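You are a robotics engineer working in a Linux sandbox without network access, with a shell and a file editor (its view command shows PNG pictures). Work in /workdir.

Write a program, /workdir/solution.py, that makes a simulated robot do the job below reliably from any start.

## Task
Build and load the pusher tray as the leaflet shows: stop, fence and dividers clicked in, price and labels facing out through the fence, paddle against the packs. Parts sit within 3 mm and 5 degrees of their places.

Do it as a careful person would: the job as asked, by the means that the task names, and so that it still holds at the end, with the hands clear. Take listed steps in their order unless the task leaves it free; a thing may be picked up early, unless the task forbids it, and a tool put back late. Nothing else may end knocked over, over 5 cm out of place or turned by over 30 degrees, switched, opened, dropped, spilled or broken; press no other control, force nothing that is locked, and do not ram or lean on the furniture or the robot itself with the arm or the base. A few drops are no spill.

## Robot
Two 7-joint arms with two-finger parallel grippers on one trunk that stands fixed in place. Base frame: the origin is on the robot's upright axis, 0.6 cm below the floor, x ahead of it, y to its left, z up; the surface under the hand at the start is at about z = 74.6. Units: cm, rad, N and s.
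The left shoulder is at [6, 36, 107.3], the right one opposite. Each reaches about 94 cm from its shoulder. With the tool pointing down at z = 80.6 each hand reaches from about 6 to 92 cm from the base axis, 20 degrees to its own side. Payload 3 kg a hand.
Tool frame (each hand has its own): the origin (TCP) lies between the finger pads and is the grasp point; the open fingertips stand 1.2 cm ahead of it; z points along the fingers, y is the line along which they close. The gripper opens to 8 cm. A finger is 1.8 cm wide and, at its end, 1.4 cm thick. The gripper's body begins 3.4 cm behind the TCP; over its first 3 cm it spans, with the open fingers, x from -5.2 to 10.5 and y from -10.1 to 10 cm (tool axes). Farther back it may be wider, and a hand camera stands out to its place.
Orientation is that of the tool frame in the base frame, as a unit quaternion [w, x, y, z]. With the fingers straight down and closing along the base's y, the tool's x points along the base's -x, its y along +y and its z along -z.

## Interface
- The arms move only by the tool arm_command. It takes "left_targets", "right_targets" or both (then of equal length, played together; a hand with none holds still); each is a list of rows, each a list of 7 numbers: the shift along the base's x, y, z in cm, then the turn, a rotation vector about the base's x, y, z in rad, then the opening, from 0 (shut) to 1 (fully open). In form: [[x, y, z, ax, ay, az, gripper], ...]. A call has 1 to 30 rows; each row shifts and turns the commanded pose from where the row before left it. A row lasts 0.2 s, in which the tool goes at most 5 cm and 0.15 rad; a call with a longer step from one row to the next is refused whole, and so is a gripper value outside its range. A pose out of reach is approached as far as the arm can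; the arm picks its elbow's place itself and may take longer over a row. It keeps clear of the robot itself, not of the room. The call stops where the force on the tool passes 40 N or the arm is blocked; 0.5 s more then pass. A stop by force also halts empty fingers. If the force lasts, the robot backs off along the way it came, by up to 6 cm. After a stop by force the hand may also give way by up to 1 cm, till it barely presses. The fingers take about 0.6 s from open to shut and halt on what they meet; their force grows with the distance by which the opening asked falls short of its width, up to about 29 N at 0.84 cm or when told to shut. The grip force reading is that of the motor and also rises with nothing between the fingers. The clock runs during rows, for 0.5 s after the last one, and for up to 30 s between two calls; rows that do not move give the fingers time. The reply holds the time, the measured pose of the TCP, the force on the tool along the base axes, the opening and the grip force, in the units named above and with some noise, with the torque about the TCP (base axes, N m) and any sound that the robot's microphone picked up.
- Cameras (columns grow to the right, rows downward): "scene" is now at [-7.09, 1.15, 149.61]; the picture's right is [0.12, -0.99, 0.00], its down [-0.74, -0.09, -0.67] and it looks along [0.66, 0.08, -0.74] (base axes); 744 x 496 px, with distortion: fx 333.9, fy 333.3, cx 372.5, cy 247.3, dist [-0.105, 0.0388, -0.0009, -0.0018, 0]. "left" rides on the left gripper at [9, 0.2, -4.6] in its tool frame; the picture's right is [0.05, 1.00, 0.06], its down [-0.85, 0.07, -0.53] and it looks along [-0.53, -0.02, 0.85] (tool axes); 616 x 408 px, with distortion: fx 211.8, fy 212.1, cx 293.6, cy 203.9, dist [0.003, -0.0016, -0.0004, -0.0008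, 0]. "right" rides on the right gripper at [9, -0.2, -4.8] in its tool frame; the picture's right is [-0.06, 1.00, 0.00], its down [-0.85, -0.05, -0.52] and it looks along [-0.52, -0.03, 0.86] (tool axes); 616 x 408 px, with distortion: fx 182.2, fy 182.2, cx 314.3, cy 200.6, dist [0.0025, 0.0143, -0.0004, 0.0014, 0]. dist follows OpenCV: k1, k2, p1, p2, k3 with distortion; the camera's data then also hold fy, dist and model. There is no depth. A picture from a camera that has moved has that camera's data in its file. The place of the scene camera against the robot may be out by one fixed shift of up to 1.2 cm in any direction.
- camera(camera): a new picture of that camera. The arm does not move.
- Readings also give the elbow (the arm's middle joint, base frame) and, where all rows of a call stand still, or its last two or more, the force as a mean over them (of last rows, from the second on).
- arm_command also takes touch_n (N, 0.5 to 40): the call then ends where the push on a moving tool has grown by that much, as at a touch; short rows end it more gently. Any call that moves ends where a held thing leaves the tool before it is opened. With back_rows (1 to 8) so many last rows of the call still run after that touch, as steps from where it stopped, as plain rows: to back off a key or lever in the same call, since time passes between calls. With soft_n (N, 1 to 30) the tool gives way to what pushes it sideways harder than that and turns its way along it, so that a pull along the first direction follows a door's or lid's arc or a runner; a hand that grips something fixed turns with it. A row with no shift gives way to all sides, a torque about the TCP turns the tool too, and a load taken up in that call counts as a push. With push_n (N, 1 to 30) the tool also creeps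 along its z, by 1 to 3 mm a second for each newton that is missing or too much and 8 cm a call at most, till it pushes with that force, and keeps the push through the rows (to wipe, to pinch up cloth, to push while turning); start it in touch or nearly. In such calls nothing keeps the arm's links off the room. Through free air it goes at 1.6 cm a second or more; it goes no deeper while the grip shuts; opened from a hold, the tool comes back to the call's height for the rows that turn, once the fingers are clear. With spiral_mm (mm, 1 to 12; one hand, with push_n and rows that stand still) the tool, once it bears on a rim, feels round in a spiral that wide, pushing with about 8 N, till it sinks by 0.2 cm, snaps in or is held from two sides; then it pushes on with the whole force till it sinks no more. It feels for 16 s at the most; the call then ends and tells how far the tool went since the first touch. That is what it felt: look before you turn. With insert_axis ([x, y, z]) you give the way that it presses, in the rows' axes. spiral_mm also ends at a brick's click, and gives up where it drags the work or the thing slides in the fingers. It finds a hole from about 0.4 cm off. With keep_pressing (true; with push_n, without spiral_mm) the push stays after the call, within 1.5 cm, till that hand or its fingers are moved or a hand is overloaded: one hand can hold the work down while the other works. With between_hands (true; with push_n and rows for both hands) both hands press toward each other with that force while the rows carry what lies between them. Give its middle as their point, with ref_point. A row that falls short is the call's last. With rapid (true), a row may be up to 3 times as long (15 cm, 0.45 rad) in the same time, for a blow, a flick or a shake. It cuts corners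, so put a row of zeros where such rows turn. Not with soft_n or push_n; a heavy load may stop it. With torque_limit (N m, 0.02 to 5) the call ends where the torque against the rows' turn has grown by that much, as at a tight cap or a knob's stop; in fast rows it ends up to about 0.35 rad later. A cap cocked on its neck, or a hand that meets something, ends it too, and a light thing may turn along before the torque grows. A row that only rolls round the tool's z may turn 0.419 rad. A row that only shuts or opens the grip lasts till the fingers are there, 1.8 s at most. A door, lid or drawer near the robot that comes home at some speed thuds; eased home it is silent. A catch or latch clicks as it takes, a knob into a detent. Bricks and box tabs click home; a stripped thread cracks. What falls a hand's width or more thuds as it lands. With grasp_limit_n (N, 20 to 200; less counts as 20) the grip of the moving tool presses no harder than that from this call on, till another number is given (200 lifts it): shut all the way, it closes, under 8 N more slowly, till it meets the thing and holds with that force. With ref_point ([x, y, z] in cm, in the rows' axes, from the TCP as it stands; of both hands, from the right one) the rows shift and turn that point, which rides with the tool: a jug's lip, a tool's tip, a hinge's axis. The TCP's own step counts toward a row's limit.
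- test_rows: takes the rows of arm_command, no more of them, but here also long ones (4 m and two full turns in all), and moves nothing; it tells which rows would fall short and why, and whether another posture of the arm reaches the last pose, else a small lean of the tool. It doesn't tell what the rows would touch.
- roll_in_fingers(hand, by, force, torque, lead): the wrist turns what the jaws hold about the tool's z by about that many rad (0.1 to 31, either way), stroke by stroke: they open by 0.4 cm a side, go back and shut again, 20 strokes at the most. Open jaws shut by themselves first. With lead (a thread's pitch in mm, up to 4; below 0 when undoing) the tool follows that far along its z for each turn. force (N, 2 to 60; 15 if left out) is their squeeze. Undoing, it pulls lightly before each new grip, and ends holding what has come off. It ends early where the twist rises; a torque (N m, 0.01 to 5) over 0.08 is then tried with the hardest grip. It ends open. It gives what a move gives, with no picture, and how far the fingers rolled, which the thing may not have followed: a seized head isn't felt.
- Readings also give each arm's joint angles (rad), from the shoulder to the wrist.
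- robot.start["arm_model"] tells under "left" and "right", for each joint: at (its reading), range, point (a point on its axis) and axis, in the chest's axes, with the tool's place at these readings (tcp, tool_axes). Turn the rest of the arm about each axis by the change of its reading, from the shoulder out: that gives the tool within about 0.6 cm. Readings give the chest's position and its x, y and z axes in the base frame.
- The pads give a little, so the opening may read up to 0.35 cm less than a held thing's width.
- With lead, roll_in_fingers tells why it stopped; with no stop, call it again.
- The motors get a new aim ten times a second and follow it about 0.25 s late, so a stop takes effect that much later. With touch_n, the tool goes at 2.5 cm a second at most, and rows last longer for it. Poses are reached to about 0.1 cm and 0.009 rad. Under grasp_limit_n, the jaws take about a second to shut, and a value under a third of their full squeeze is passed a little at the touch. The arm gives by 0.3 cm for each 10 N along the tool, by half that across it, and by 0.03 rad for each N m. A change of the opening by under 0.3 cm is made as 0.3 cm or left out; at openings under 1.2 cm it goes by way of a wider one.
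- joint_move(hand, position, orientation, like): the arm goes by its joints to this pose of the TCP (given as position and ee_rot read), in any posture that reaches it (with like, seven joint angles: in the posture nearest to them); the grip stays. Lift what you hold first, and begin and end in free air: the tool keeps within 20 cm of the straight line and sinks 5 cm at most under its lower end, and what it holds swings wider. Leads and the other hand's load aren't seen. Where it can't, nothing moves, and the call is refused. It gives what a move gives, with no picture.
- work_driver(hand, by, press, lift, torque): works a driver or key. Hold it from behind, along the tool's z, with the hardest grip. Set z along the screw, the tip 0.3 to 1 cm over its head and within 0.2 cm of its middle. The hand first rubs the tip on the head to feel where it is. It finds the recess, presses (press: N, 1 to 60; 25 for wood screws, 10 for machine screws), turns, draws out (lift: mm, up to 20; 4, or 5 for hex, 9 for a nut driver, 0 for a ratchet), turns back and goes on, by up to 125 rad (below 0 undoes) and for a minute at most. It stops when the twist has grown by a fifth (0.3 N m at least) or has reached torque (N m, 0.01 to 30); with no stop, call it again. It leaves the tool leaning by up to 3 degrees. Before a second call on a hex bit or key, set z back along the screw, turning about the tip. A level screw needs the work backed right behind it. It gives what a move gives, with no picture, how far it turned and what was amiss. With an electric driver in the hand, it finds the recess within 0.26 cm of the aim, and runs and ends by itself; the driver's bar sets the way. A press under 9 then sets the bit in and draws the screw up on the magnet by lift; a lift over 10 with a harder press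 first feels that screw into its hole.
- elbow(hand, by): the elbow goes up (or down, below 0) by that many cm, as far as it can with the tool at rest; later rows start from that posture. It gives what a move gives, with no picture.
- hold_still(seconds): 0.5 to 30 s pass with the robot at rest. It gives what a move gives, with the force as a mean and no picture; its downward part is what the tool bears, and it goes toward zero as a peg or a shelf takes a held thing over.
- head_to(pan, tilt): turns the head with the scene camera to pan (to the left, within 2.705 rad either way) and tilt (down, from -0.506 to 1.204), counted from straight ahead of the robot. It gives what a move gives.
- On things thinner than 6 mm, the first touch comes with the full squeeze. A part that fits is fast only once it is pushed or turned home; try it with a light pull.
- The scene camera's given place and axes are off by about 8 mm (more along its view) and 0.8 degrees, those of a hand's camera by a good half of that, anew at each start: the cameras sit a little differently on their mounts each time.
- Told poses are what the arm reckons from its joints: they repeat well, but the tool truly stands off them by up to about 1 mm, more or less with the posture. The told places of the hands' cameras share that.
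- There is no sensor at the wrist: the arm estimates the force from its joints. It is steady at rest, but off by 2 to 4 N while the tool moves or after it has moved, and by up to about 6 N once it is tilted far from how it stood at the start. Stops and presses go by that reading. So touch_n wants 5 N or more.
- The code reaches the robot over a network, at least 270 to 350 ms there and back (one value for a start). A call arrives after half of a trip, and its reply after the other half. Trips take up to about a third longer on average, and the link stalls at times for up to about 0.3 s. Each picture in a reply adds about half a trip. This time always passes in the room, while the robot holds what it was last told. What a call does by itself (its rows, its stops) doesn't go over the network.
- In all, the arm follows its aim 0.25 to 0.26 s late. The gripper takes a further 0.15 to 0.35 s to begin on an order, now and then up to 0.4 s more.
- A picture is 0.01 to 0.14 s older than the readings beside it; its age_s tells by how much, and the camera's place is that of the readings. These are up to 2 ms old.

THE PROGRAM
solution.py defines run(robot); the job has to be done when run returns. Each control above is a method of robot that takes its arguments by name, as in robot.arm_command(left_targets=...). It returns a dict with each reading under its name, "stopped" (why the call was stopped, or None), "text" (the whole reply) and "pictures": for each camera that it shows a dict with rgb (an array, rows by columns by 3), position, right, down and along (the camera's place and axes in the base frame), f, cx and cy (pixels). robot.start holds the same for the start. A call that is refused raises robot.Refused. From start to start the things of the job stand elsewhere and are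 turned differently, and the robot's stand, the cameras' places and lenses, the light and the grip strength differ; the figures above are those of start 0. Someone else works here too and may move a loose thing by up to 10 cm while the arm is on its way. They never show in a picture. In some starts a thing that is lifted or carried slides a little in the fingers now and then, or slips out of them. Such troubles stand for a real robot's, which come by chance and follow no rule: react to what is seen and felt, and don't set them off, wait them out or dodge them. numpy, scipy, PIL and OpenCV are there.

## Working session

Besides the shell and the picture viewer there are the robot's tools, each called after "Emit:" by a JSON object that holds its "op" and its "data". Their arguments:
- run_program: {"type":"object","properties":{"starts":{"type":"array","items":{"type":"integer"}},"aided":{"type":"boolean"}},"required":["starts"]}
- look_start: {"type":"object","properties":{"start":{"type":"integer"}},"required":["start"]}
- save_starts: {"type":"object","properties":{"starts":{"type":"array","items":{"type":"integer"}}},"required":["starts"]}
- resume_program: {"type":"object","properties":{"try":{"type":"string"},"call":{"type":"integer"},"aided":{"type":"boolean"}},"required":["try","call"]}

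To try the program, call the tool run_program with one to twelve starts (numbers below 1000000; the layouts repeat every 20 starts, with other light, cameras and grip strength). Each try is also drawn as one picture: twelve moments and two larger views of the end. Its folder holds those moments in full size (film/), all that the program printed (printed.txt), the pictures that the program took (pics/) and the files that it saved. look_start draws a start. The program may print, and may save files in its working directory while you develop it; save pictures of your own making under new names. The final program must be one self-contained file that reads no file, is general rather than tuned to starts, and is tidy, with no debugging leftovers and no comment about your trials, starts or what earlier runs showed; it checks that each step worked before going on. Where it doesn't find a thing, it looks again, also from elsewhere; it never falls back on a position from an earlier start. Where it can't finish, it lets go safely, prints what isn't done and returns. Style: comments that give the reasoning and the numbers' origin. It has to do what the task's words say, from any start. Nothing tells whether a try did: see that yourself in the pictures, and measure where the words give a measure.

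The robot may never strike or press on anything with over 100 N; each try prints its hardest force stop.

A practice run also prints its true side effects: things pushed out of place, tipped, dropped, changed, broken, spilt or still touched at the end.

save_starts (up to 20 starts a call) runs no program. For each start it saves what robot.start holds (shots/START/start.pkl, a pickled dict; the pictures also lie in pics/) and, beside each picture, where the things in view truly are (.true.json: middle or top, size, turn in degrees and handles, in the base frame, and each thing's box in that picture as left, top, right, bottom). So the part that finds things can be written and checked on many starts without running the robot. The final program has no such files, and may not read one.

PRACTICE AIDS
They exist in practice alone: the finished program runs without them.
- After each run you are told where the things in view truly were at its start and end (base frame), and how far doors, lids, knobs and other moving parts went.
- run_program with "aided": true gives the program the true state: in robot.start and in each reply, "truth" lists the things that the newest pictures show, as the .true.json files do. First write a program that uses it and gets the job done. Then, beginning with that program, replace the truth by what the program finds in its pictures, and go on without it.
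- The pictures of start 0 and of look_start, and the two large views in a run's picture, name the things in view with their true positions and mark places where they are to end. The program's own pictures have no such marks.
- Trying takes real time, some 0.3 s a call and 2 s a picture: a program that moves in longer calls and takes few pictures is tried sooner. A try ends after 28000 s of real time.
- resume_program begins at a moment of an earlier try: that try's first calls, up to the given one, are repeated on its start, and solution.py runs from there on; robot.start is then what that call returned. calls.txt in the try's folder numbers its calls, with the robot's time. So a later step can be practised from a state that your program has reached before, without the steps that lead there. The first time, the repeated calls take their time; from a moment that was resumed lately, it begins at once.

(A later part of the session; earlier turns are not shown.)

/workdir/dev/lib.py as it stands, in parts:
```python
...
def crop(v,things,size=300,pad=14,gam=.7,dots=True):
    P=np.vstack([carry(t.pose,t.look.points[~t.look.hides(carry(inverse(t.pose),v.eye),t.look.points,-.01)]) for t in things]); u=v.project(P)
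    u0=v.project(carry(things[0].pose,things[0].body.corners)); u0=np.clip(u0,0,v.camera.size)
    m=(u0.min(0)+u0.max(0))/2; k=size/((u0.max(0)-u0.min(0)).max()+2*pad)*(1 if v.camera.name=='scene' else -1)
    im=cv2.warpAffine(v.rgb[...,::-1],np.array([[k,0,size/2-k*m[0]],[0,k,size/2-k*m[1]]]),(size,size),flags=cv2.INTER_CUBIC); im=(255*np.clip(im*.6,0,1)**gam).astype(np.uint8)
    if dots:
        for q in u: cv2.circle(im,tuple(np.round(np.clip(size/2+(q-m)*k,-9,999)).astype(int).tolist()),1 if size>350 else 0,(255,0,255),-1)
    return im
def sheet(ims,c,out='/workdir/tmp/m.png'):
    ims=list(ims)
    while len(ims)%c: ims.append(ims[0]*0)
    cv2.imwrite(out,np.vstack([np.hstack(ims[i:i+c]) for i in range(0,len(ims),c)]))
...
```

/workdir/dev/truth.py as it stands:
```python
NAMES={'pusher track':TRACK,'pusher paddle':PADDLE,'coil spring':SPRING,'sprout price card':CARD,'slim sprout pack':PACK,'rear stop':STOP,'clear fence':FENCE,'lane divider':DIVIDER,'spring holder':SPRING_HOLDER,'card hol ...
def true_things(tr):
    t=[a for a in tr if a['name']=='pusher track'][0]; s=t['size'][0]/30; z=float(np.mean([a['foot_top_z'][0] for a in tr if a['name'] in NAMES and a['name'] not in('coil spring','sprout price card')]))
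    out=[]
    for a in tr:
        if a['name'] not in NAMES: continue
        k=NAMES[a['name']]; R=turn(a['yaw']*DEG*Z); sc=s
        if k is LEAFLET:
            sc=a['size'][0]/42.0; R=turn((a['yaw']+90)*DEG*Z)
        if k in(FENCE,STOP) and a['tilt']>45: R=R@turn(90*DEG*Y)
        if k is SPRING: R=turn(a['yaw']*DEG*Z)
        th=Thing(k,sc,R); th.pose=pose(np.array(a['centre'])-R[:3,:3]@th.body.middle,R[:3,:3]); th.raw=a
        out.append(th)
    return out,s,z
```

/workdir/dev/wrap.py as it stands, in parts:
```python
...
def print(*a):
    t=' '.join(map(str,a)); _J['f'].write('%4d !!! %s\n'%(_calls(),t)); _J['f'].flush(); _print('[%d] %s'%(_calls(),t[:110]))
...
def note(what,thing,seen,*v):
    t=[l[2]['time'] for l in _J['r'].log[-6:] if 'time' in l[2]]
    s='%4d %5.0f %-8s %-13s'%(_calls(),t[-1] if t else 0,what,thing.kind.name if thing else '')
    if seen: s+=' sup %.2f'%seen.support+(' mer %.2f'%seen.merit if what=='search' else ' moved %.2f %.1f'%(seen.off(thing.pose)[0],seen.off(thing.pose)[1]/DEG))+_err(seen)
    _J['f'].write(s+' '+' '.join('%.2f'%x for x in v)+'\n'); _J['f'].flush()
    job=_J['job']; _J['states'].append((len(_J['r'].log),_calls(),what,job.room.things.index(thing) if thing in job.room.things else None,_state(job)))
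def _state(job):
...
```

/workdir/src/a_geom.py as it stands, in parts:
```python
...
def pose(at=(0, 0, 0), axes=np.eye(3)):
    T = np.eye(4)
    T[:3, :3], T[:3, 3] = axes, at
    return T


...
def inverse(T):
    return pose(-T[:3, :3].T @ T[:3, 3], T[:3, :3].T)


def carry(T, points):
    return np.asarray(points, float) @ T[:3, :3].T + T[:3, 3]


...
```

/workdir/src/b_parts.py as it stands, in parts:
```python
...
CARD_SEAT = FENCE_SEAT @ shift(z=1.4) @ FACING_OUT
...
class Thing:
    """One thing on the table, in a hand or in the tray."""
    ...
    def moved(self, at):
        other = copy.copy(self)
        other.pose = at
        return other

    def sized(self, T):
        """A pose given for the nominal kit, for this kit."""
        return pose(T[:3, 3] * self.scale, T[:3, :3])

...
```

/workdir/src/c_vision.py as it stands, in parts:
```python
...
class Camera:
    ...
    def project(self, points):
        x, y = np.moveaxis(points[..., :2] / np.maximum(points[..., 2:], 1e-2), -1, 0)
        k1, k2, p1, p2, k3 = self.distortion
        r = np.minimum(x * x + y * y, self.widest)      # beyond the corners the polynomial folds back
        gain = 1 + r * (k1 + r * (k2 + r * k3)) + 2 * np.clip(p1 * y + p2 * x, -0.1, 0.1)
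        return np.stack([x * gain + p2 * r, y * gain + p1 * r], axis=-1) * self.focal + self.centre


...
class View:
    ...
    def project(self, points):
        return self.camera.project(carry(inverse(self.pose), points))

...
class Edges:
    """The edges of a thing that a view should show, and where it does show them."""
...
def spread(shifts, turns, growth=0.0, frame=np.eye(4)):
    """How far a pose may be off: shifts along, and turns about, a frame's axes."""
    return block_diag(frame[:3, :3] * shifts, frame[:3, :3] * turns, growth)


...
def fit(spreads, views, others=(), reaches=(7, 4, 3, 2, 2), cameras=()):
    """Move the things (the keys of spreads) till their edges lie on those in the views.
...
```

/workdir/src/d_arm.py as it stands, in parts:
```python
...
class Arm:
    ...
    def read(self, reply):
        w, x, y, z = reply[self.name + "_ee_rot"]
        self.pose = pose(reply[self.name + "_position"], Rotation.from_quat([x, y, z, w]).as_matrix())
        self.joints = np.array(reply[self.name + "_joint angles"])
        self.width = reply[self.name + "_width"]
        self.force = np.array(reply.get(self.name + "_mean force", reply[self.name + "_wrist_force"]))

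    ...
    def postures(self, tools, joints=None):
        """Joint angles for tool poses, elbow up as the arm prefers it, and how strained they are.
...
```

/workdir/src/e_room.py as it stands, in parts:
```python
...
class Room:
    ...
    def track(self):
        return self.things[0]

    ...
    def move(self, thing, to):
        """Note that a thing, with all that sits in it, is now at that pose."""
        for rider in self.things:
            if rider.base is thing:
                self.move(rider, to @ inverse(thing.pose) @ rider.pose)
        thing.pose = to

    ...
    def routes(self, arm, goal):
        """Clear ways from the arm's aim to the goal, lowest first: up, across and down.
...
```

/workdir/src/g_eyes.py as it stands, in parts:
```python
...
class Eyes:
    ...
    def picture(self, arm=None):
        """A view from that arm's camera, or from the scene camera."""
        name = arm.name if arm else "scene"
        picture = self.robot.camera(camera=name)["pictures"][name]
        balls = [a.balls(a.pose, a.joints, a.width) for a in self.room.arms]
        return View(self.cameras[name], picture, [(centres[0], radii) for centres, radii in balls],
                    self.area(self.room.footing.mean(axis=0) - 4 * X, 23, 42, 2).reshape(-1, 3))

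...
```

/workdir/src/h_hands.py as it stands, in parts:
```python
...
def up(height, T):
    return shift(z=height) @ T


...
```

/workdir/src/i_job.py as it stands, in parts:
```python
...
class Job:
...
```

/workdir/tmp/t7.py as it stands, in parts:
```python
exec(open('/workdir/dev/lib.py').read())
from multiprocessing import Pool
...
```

```bash
cd /workdir && ls src && cat runs/009_start1/notes.txt | grep -v strayed | cut -c1-130 | head -120; grep strayed runs/009_start1/notes.txt | awk '{print $4,$NF}' | tr '\n' ';'
```

```text
a_geom.py
b_parts.py
c_vision.py
d_arm.py
e_room.py
f_plan.py
g_eyes.py
h_hands.py
i_job.py
   0     0 STEP survey               0.43
  40   104 search   divider       sup 0.76 mer 0.86 err(0.02 -0.00 -0.01|0 t0) 
  40   104 search   divider       sup 0.72 mer 0.84 err(-0.02 -0.01 0.00|0 t0) 
  40   104 search   paddle        sup 0.75 mer 0.86 err(0.01 0.03 -0.08|1 t0) 
  40   104 search   stop          sup 0.61 mer 0.78 err(-0.07 0.10 0.00|0 t90) 
  40   104 search   spring holder sup 0.92 mer 0.92 err(0.05 0.06 -0.02|0 t0) 
  40   104 search   card holder   sup 0.78 mer 0.78 
  40   104 search   pack          sup 0.64 mer 0.72 err(-0.04 -0.04 0.01|1 t0) 
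  40   104 search   pack          sup 0.62 mer 0.70 err(-0.03 0.04 -0.03|1 t0) 
  40   104 search   pack          sup 0.51 mer 0.63 err(-0.11 -0.02 -0.04|3 t0) 
  40   104 search   fence         sup 0.63 mer 0.80 err(-0.02 -0.12 0.03|180 t90) 
  40   104 search   divider       sup 0.76 mer 0.86 err(0.02 -0.00 -0.01|0 t0) 
  40   104 search   divider       sup 0.72 mer 0.84 err(-0.02 -0.01 0.00|0 t0) 
  40   104 search   paddle        sup 0.75 mer 0.86 err(0.01 0.03 -0.08|1 t0) 
  40   104 search   stop          sup 0.66 mer 0.81 err(-0.05 0.06 -0.00|0 t90) 
  40   104 search   spring holder sup 0.92 mer 0.92 err(0.03 0.08 -0.01|0 t0) 
  40   104 search   card holder   sup 0.77 mer 0.78 
  40   104 search   pack          sup 0.71 mer 0.75 err(-0.04 -0.04 0.00|1 t0) 
  40   104 search   pack          sup 0.63 mer 0.70 err(-0.03 0.04 -0.03|1 t0) 
  40   104 search   pack          sup 0.52 mer 0.63 err(-0.11 -0.02 -0.04|3 t0) 
  40   104 search   fence         sup 0.63 mer 0.80 err(-0.02 -0.12 0.03|180 t90) 
  40   104 survey                 
  40   104 STEP fit_paddle               45.53
  40   104 plan     paddle        0.20 -1.00 1.00 0.00
  42   138 confirm  paddle        sup 0.83 moved 0.04 0.8 err(0.03 0.06 -0.09|0 t0) 0.96
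  44   141 confirm  paddle        sup 0.78 moved 0.02 0.1 err(0.02 0.06 -0.11|0 t0) 0.95
  47   149 grip     paddle        0.43 0.39 0.04 0.01 0.24
  52   161 load     paddle        sup 0.72 moved 0.19 3.1 err(-0.04 0.02 -0.08|3 t4) 1.00 0.82
  61   174 lower    paddle        0.00 0.03 0.03 -0.05
  65   185 load     paddle        sup 0.70 moved 0.06 0.5 err(0.04 0.06 -0.02|1 t0) 1.00 0.81
  65   185 slide    paddle        0.00 1.00 0.10 -3.40 3.70 0.01 0.06 0.11 0.07 -0.03
  67   189 load     paddle        sup 0.74 moved 0.01 0.2 err(0.03 0.02 -0.02|1 t0) 1.00 0.85
  67   189 slide    paddle        0.00 1.00 -1.30 -4.40 6.20 0.01 0.08 0.01 0.08 -0.03
  69   191 load     paddle        sup 0.74 moved 0.03 0.0 err(0.06 0.05 -0.04|1 t0) 1.00 0.85
  69   191 slide    paddle        0.00 1.00 0.70 -3.00 4.80 0.01 0.10 0.01 0.09 -0.04
  73   196 confirm  track         sup 0.84 moved 0.03 0.0 err(0.06 0.03 -0.02|0 t0) 0.95
  73   196 confirm  paddle        sup 0.80 moved 0.05 0.1 err(0.07 0.04 -0.09|1 t0) 0.95
  73   196 check    paddle        1.00 0.12 0.01
  73   196 STEP fit_spring               47.03
  73   196 plan     spring        1.60 1.00 1.00 0.00
  76   208 confirm  spring holder sup 0.88 moved 0.08 0.1 err(0.03 0.01 -0.02|0 t0) 0.97
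  76   208 confirm  spring        sup 0.64 moved 0.04 0.2 err(0.01 0.04 -0.06|0 t90) 0.00
  78   212 confirm  spring holder sup 0.79 moved 0.03 0.1 err(0.02 0.03 -0.04|0 t0) 0.98
  78   212 confirm  spring        sup 0.64 moved 0.04 0.0 err(0.01 0.06 -0.05|0 t90) 0.00
  81   219 grip     spring        1.87 1.95 -0.02 -0.02 0.08
  86   231 load     spring        sup 0.40 moved 0.07 9.8 err(-0.03 0.08 -0.05|10 t90) 7.00 0.91
  86   231 confirm  track         sup 0.91 moved 0.03 0.1 err(0.04 0.02 -0.03|0 t0) 0.94
  90   239 load     spring        sup 0.42 moved 0.16 9.6 err(0.02 0.22 0.06|10 t90) 7.00 0.91
  99   255 lower    spring        0.00 0.07 -0.02 0.20
 104   259 confirm  track         sup 0.90 moved 0.01 0.0 err(0.04 0.03 -0.03|0 t0) 0.96
 104   259 confirm  paddle        sup 0.78 moved 0.25 0.8 err(0.01 0.01 -0.16|1 t0) 0.97
 104   259 confirm  spring        sup 0.65 moved 0.12 0.2 err(-0.05 0.03 -0.13|1 t90) 0.00
 104   259 check    spring        1.00 0.19 0.01
 104   259 STEP click_in               50.66
 104   259 plan     fence         9.73 1.00 0.00 0.00
 107   272 confirm  fence         sup 0.67 moved 0.16 0.4 err(-0.10 0.01 0.03|180 t90) 0.96
 109   277 confirm  fence         sup 0.72 moved 0.11 0.3 err(0.01 0.05 0.03|180 t90) 0.96
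 112   284 grip     fence         4.21 4.28 -0.07 0.03 -0.02
 116   294 load     fence         sup 0.67 moved 0.04 0.6 err(-0.05 -0.02 0.03|119 t91) 1.00 0.00
 120   302 down     fence         -0.01
 123   306 plan     fence         2.12 -1.00 1.00 0.00
 127   320 confirm  fence         sup 0.46 moved 0.09 1.6 err(-0.06 -0.06 -0.06|119 t90) 0.88
 129   323 confirm  fence         sup 0.61 moved 0.07 0.3 err(-0.06 -0.13 -0.06|119 t90) 0.89
 132   333 grip     fence         1.17 1.17 0.09 0.10 -0.01
 138   349 load     fence         sup 0.76 moved 0.08 0.7 err(0.01 -0.05 -0.06|0 t0) 1.00 0.84
 147   362 lower    fence         0.00 -0.00 -0.03 0.13
 155   380 press    fence         1.00 0.04 -0.02 0.25
 158   383 pressed  fence         1.00 -3.40 -6.10 13.70 0.02 -0.01 0.13
 160   386 STEP click_in               54.13
 160   386 plan     stop          3.67 -1.00 1.00 0.00
 162   392 confirm  stop          sup 0.57 moved 0.09 0.2 err(-0.11 -0.00 -0.01|0 t90) 0.95
 164   397 confirm  stop          sup 0.43 moved 0.05 0.0 err(-0.10 -0.05 -0.02|0 t90) 0.96
 167   404 grip     stop          3.04 3.11 0.02 -0.00 -0.02
 173   420 load     stop          sup 0.63 moved 0.09 5.9 err(-0.01 -0.02 -0.05|6 t0) 2.00 0.89
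 182   434 lower    stop          0.00 -0.01 -0.10 0.32
 190   454 press    stop          1.00 0.06 -0.00 0.21
 195   459 pressed  stop          1.00 -4.90 7.40 17.70 0.07 -0.01 0.06
 197   462 STEP fit_card               55.08
 199   467 confirm  card holder   sup 0.76 moved 0.08 0.1 err(-0.06 -0.02 -0.02|0 t0) 0.93
 199   467 confirm  price card    sup 0.73 moved 0.30 2.1 err(0.07 -0.03 -0.25|180 t3) 0.00
 199   467 card     price card    0.00
 199   467 plan     price card    1.64 -1.00 1.00 0.00
 202   481 confirm  card holder   sup 0.87 moved 0.03 0.1 err(-0.05 0.01 -0.02|0 t0) 0.96
 202   481 confirm  price card    sup 0.76 moved 0.08 0.4 err(0.01 0.00 -0.25|2 t3) 0.00
 204   485 confirm  card holder   sup 0.81 moved 0.03 0.1 err(-0.06 0.03 -0.04|0 t0) 0.96
 204   485 confirm  price card    sup 0.68 moved 0.01 0.9 err(-0.01 0.01 -0.28|3 t3) 0.00
 208   493 grip     price card    0.16 0.19 0.03 -0.02 -0.07
 209 !!! Trouble: the right arm has no clear way
 210   498 plan     price card    0.75 -1.00 1.00 0.00
 210 !!! Trouble: the right arm has no clear way
 211   502 plan     price card    0.75 -1.00 1.00 0.00
 211 !!! Trouble: the right arm has no clear way
 212   505 plan     price card    0.75 -1.00 1.00 0.00
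 212 !!! Trouble: the right arm has no clear way
 213   508 plan     price card    0.75 -1.00 1.00 0.00
 213 !!! Trouble: the right arm has no clear way
 214   511 plan     price card    0.75 -1.00 1.00 0.00
 214 !!! Trouble: the right arm has no clear way
 214   511 STEP finish               58.04
 214 !!! Trouble: there is no way to move the price card
 215 !!! Trouble: there is no way to move the price card
 216 !!! Trouble: there is no way to move the price card
 217 !!! Trouble: there is no way to move the price card
 218 !!! Trouble: there is no way to move the price card
 219 !!! Trouble: there is no way to move the price card
 219 !!! Not done: put the price card in; leave the card's holder where it was; click the first divider in; click the second divid
 219   526 END                    58.15
paddle 0.96;stop 0.95;paddle 0.95;stop 0.95;stop 0.93;spring 0.92;stop 0.93;spring 0.92;card 0.71;pack 0.75;fence 0.96;fence 0.96;divider 0.94;divider 0.95;stop 0.92;spring 0.96;pack 0.80;fence 0.88;divider 0.94;divider 0.94;fence 0.89;stop 0.95;spring 0.97;stop 0.96;spring 0.96;card 0.91;pack 0.71;card 0.91;
```

```bash
cd /workdir && cat runs/009_start7/notes.txt | grep -v strayed | cut -c1-130 | sed -n 20,45p
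```

```text
  40   105 search   pack          sup 0.64 mer 0.65 err(-0.05 0.05 -0.03|1 t0) 
  40   105 search   fence         sup 0.79 mer 0.87 err(0.00 0.06 -0.02|180 t90) 
  40   105 survey                 
  40   105 STEP fit_paddle               37.00
  40   105 plan     paddle        0.24 -1.00 1.00 0.00
  42   133 confirm  paddle        sup 0.81 moved 0.04 0.5 err(0.05 0.14 -0.10|1 t0) 0.95
  44   136 confirm  paddle        sup 0.73 moved 0.02 0.1 err(0.06 0.15 -0.11|1 t0) 0.95
  47   143 grip     paddle        0.49 0.41 0.05 0.08 0.22
  53   160 load     paddle        sup 0.58 moved 0.23 3.2 err(-0.16 0.04 -0.26|3 t4) 7.00 0.78
  62   174 lower    paddle        0.00 -0.12 -0.24 -0.18
  64 !!! Trouble: the left arm has no way out
  67   187 plan     paddle        0.09 -1.00 1.00 0.00
  71   193 load     paddle        sup 0.68 moved 0.02 1.5 err(-0.12 -0.04 -0.23|2 t1) 1.00 0.79
  76   202 lower    paddle        0.00 0.06 0.03 -0.11
  78 !!! Trouble: the left arm has no way out
  81   214 plan     paddle        0.09 -1.00 1.00 0.00
  85   220 load     paddle        sup 0.67 moved 0.02 0.3 err(-0.17 -0.05 -0.20|0 t1) 1.00 0.77
  94   233 lower    paddle        0.00 0.09 -0.01 -0.09
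  96 !!! Trouble: the left arm has no way out
  99   245 plan     paddle        0.09 -1.00 1.00 0.00
 103   252 load     paddle        sup 0.67 moved 0.02 0.5 err(-0.14 0.01 -0.22|0 t0) 1.00 0.78
 112   265 lower    paddle        0.00 0.01 0.06 -0.11
 114 !!! Trouble: the left arm has no way out
 117   277 plan     paddle        0.09 -1.00 1.00 0.00
 121   284 load     paddle        sup 0.65 moved 0.03 0.2 err(-0.12 -0.02 -0.22|1 t1) 1.00 0.78
 130   296 lower    paddle        0.00 -0.01 0.02 -0.09
```

```bash
cd /workdir && cat >> dev/lib.py <<'E'
def note(*a): pass
KINDS={k.name:k for k in globals().copy().values() if isinstance(k,Kind)}
class Replay:
    """rebuild room/eyes of a run at a call number"""
    def __init__(s,d):
        s.d=d=glob.glob('/workdir/runs/'+d.replace(':','_start'))[0] if not os.path.isdir(d) else d
        s.log=pickle.load(open(d+'/log.pkl','rb')); s.states=pickle.load(open(d+'/states.pkl','rb'))
        s.calls=[l for l in s.log if l[0]!='test_rows']
        fs=[f for f in sorted(glob.glob(d+'/pics/*.png'),key=lambda f:int(os.path.basename(f).split('_')[0])) if not os.path.basename(f).startswith('000_')]
        s.files=dict(zip([i for i,l in enumerate(s.calls) if l[0]=='camera'],fs))
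        s.start=dict(s.log[0][2]); s.start['pictures']={n:dict(p,rgb=cv2.imread(f'{d}/pics/000_{n}.png')[...,::-1]) for n,p in s.start['pictures'].items()}
        s.job=Job(s); s.room,s.eyes=s.job.room,s.job.eyes
    def camera(s,camera):
        return {'pictures':{camera:dict(s.calls[s.n][2]['pictures'][camera],rgb=cv2.imread(s.files[s.n])[...,::-1])}}
    def arms_at(s,n):
        r=[l[2] for l in s.calls[:n+1] if 'left_position' in l[2]][-1]
        for a in s.room.arms: a.read(r); a.aim=a.pose; a.opening=a.width
    def at(s,n,after=False):
        st=next((x for x in s.states if x[1]>=n+after),s.states[-1])[4]; R=s.room
        R.things=[Thing(KINDS[k],sc,p) for k,sc,p,b in st['things']]
        for t,x in zip(R.things,st['things']): t.base=None if x[3] is None else R.things[x[3]]
        R.table,R.footing,R.unseen=st['table'],st['footing'],st['unseen']
        for k,e in st['cams'].items(): s.eyes.cameras[k].error=e
        s.arms_at(n)
        for a,(l,h,g,aim,o) in zip(R.arms,st['arms']):
            a.load=None if l is None else R.things[l]; a.hold=h; a.gripped=g
            if a.load: R.move(a.load,a.pose@h)
        s.job.seats={R.things[i]:v for i,v in st['seats'].items()}
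        return R
    def view(s,n):
        s.n=n; s.arms_at(n); c=s.calls[n][1]['camera']
        v=s.eyes.picture(None if c=='scene' else s.room.arms[c=='right']); v.truth=s.calls[n][2].get('truth'); return v
def edge_crop(v,t,others,size=380,reach=3,pad=14):
    """dots: green found, red not"""
    e=Edges(v,t,others,reach); u0=np.clip(v.project(carry(t.pose,t.body.corners)),0,v.camera.size)
    m=(u0.min(0)+u0.max(0))/2; k=size/((u0.max(0)-u0.min(0)).max()+2*pad)*(1 if v.camera.name=='scene' else -1)
    im=crop(v,[t],size,pad,dots=False)
    if len(e.miss):
        for q,mi,w in zip(v.project(e.points),e.miss,e.weight): cv2.circle(im,tuple(np.round(np.clip(size/2+(q-m)*k,-9,999)).astype(int).tolist()),1,(0,255,0) if w*np.exp(-(mi/.8)**2)>.4 else (255,0,255),-1)
    return im
E
cat > dev/show.py <<'E'
# show.py RUN:START kind call[,call..] [kind calls ...]  -> overlays of the state after these calls
exec(open('/workdir/dev/lib.py').read())
ims=[]; a=sys.argv[1:]
while a:
    if ':' in a[0]: r=Replay(a.pop(0))
    kind,calls=a.pop(0),[int(x) for x in a.pop(0).split(',')]
    R=r.at(calls[-1],True); vs=[r.view(n) for n in calls]
    st=[x for x in r.states if x[1]>=calls[-1] and x[3] is not None and R.things[x[3]].kind.name.endswith(kind)]
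    t=R.things[st[0][3]] if st else [t for t in R.things if t.kind.name.endswith(kind)][0]
    if st and len(st[0])>5 and st[0][5] is not None: t.pose=st[0][5]
    fit({t.moved(t.pose):spread(0,0)},vs,[o for o in R.things if o is not t],(2,))
    for n,v in zip(calls,vs):
        im=edge_crop(v,t,R.things,pad=int(os.environ.get('PAD',14))); cv2.putText(im,'%s %d'%(r.d.split('start')[-1],n),(3,14),0,.5,(255,255,0),1); ims.append(im)
sheet(ims,min(4,len(ims)))
E
sed -i 's/,_state(job)))$/,_state(job),seen.pose if seen else None))/' dev/wrap.py
OMP_NUM_THREADS=1 python dev/show.py 009:1 paddle 51,52 spring 85,86 stop 162 stop 164 stop 172,173 card 199 card 204 fence 137,138
```

```text
(no output)
```

View /workdir/tmp/m.png

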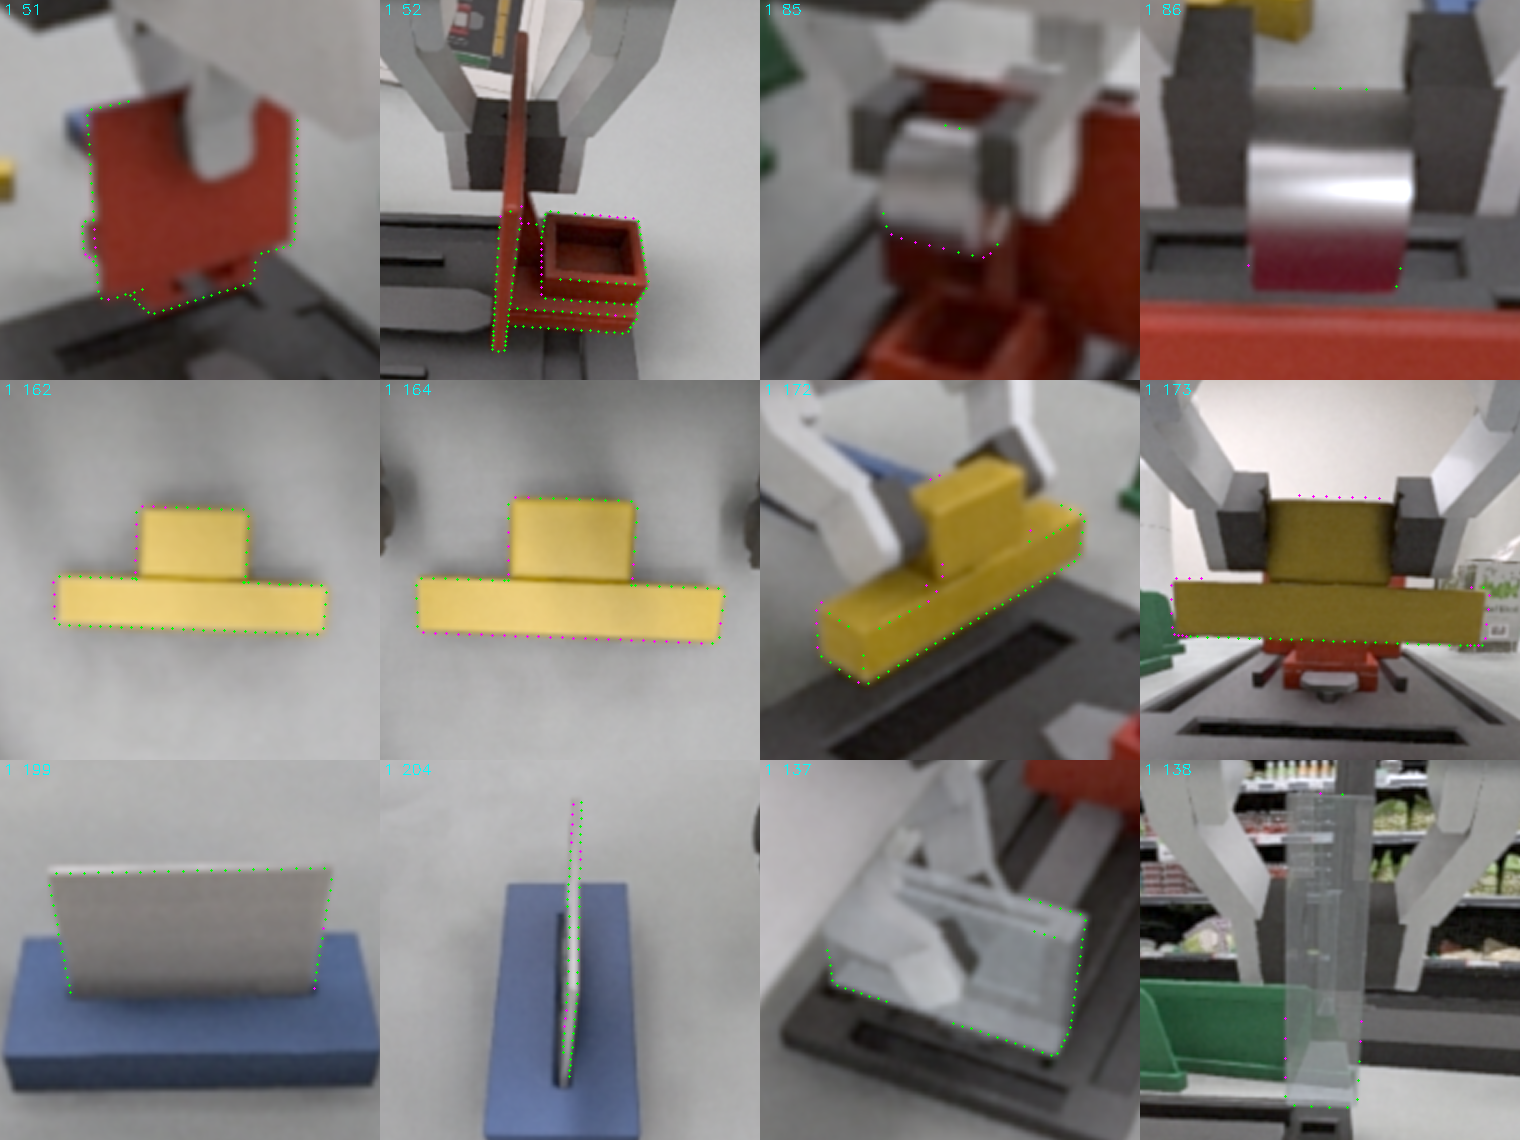

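```bash
cd /workdir && cat > tmp/t9.py <<'E'
exec(open('/workdir/dev/lib.py').read())
def why(R,arm,goal):
    print(arm.name,arm.pose[:3,3],arm.joints,'->',goal[:3,3],arm.postures(goal))
    pg=R.passing_gaps; po=arm.postures
    def p2(t,j=None):
        r=po(t,j)
        if len(r[1])>3: print('  strain inf at',np.nonzero(np.isinf(r[1]))[0],'of',len(r[1]), r[0][np.isinf(r[1])][:1], 'gaps',pg(arm,t,r[0]).round(1)[:12])
        return r
    arm.postures=p2
    print(len(list(itertools.islice(R.routes(arm,goal),1)))); arm.postures=po
r=Replay('009:1'); R=r.at(209); arm=R.arms[1]
print(arm.low,arm.high)
print([ (l[0],l[2].get('text','')[:300]) for l in r.log[r.log.index(r.calls[209])+1:][:2]])
why(R,arm,up(5.4,R.track.pose@R.track.sized(CARD_SEAT)@inverse(arm.hold)))
r=Replay('009:7'); R=r.at(63); arm=R.arms[0]
i=[k for k,l in enumerate(r.log) if l is r.calls[63]][0]
print([ (l[0],l[2].get('text','')[:400]) for l in r.log[i+1:i+2]])
why(R,arm,arm.parking)
E
sed -i 's/r.log\[r.log.index(r.calls\[209\])+1:\]\[:2\]/r.log[[k for k,l in enumerate(r.log) if l is r.calls[209]][0]+1:][:1]/' tmp/t9.py
OMP_NUM_THREADS=1 python tmp/t9.py | cut -c1-420 | awk '/strain inf/{n++; if(n%6!=1) next} {print}'
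```

```text
[-2.86 -1.73 -2.86  0.1  -2.86 -0.58 -3.65] [2.86 1.73 2.86 3.04 2.86 3.12 2.08]
[('arm_command', 'time: 498.3\nleft_position: [37.87, 62.16, 109.95]\nleft_ee_rot: [-0.001, -0.294, 0.956, 0.001]\nleft_wrist_force: [1.4, -1.7, -1.7]\nleft_ft_torque: [0.11, -0.08, 0.0]\nleft_width: 8.0\nleft_grip_force: 0.1\nleft_joint angles: [-0.771, -0.436, 0.077, 2.442, 0.033, 1.136, -0.119]\nleft_elbow: [2.2, 31.41, 1')]
right [44.65 21.43 81.35] [-1.57 -1.02  2.37  1.46  0.72  1.07 -1.22] -> [42.24  7.76 84.97] (array([[0.86, 0.42, 0.01, 2.1 , 0.09, 0.69, 0.65]]), array([0.]))
  strain inf at [0 1 2 3 4 5 6 7] of 22 [[-1.74 -2.39  0.54  1.48  2.65  2.21 -1.11]] gaps [2.2 2.3 2.3 1.4 0.7 1.3 2.9 3.  3.2 3.4 3.7 4. ]
  strain inf at [ 0  1  2  3  4  5  6  7  8  9 10 11 12] of 30 [[-1.73 -2.36  0.54  1.49  2.62  2.23 -1.13]] gaps [4.  4.  4.  4.  4.  4.  3.9 3.  2.5 2.  1.9 1.8]
  strain inf at [ 0  1  2  3  4  5  6  7  8  9 10 11 12 13 14 15] of 37 [[-1.73 -2.35  0.55  1.49  2.61  2.24 -1.13]] gaps [4. 4. 4. 4. 4. 4. 4. 4. 4. 4. 4. 4.]
  strain inf at [ 0  1  2  3  4  5  6  7  8  9 10 11 12 13 14 15 16 17 18 19 20] of 49 [[-1.73 -2.35  0.55  1.49  2.61  2.24 -1.13]] gaps [4. 4. 4. 4. 4. 4. 4. 4. 4. 4. 4. 4.]
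0
[('arm_command', 'time: 179.8\nleft_position: [58.16, -2.77, 104.6]\nleft_ee_rot: [0.144, 0.849, 0.468, -0.201]\nleft_wrist_force: [0.0, 0.5, -1.4]\nleft_ft_torque: [-0.15, -0.2, -0.08]\nleft_width: 8.0\nleft_grip_force: 0.1\nleft_joint angles: [2.625, -0.752, -1.855, 1.775, -0.265, 1.014, -1.37]\nleft_elbow: [30.18, 40.6, 128.8]\nright_position: [47.41, -19.12, 80.72]\nright_ee_rot: [0.023, 0.999, -0.026, -0.008]\nr
left [58.14 -2.77 96.58] [ 2.69 -0.82 -1.98  1.84 -0.32  0.87 -1.4 ] -> [ 38.  62. 110.] (array([[-0.68, -0.44,  0.  ,  2.44,  0.  ,  1.13, -0.08]]), array([0.]))
  strain inf at [0 1 2 3 4 5 6 7 8] of 55 [[ 2.95 -2.24 -0.74  1.74 -1.85  2.02 -0.92]] gaps [4. 4. 4. 4. 4. 4. 4. 4. 4. 4. 4. 4.]
  strain inf at [ 0  1  2  3  4  5  6  7  8  9 10 11] of 63 [[ 2.95 -2.24 -0.74  1.74 -1.85  2.02 -0.92]] gaps [4. 4. 4. 4. 4. 4. 4. 4. 4. 4. 4. 4.]
  strain inf at [ 0  1  2  3  4  5  6  7  8  9 10 11 12 13 14 15 16 17 18 19] of 75 [[ 2.95 -2.24 -0.74  1.74 -1.85  2.02 -0.92]] gaps [4. 4. 4. 4. 4. 4. 4. 4. 4. 4. 4. 4.]
0
```

```bash
cd /workdir && cat > tmp/t10.py <<'E'
exec(open('/workdir/dev/lib.py').read())
for d,h,a,b in (('009:7','left',0,63),('009:1','right',120,209)):
    r=Replay(d); last=None
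    for i,(n,kw,x) in enumerate(r.calls[:b]):
        if i>=a and h+'_position' in x:
            q=np.array(x[h+'_joint angles'])
            if last is None or abs(q-last).max()>.3: print(i,x['time'],len(kw.get(h+'_targets',[])),np.round(x[h+'_position']),q,np.round(x[h+'_elbow'])); last=q
    print(set(l[2].get('text','')[:200] for l in r.log if l[0]=='test_rows'))
E
OMP_NUM_THREADS=1 python tmp/t10.py
```

```text
0 0.0 0 [ 51.  15. 100.] [ 0.34 -0.07  0.09  2.33  0.01  0.88  0.43] [ 11.  33. 139.]
2 5.7 16 [ 38.  62. 110.] [-0.15 -0.49 -0.47  2.44 -0.24  1.16  0.12] [ -3.  38. 139.]
6 19.7 22 [48. -2. 95.] [ 0.74  0.18 -0.01  2.2   0.04  0.67 -1.12] [ 16.  27. 137.]
8 23.8 12 [41. -3. 94.] [ 0.89  0.07 -0.04  2.38 -0.1   0.58  0.09] [ 13.  28. 138.]
10 27.1 8 [46. -9. 96.] [ 0.93  0.45 -0.09  1.69  0.03  1.29  0.13] [ 19.  20. 132.]
12 31.2 12 [ 43. -12.  96.] [ 1.05  0.34 -0.18  1.9   0.19  0.99  1.22] [ 16.  21. 134.]
14 36.8 20 [ 38.  62. 110.] [ 0.35 -0.73 -0.87  2.42 -0.56  1.29  0.39] [ -8.  48. 134.]
24 71.5 18 [ 28.  -1. 104.] [ 1.14 -0.16 -0.11  2.3   0.02  1.25  0.35] [  8.  33. 140.]
26 75.7 12 [ 58.  22. 104.] [ 0.8   0.17 -0.53  1.94  0.02  1.29 -0.04] [ 17.  30. 137.]
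28 79.6 10 [ 43.  19. 103.] [ 0.79 -0.34 -0.37  2.49 -0.03  1.09  1.  ] [  6.  40. 140.]
30 83.7 12 [ 36.  20. 104.] [ 0.98 -0.36 -0.45  2.46 -0.16  1.44  0.16] [  7.  41. 140.]
32 88.1 14 [ 38.  62. 110.] [ 0.32 -0.7  -0.85  2.42 -0.54  1.28  0.38] [ -8.  47. 135.]
51 160.2 24 [58. -3. 97.] [ 2.69 -0.82 -1.98  1.84 -0.32  0.87 -1.4 ] [ 32.  40. 126.]
{'every row is in reach'}
120 301.6 0 [ 38. -62. 110.] [ 0.09 -0.57 -0.68  2.42 -0.37  1.21  0.23] [ -5. -42. 137.]
126 320.4 22 [32. 12. 86.] [ 1.04  0.88  0.23  1.34 -0.44  1.89 -0.22] [ 19. -10. 121.]
134 341.6 30 [42.  8. 85.] [ 0.19  0.83  0.74  1.68 -0.21  1.33 -2.2 ] [ 32. -25. 124.]
152 375.1 9 [42.  8. 82.] [ 0.23  0.59  0.63  2.12 -0.61  0.61 -2.01] [ 27. -26. 130.]
161 391.9 20 [ 53. -29.  86.] [ 0.27  0.45  0.12  2.09 -0.71  1.34 -0.45] [ 26. -30. 132.]
169 412.7 30 [ 46. -18.  82.] [-0.47  0.37  0.73  2.52  1.03  0.53 -2.46] [ 24. -39. 134.]
186 444.4 23 [ 38. -62. 110.] [-1.42 -0.56  0.65  2.43  0.35  1.2  -0.38] [  9. -24. 138.]
201 481.3 24 [45. 21. 86.] [-1.53 -0.95  2.31  1.49  0.69  1.12 -1.21] [ 11.  -7. 121.]
{'every row is in reach'}
```

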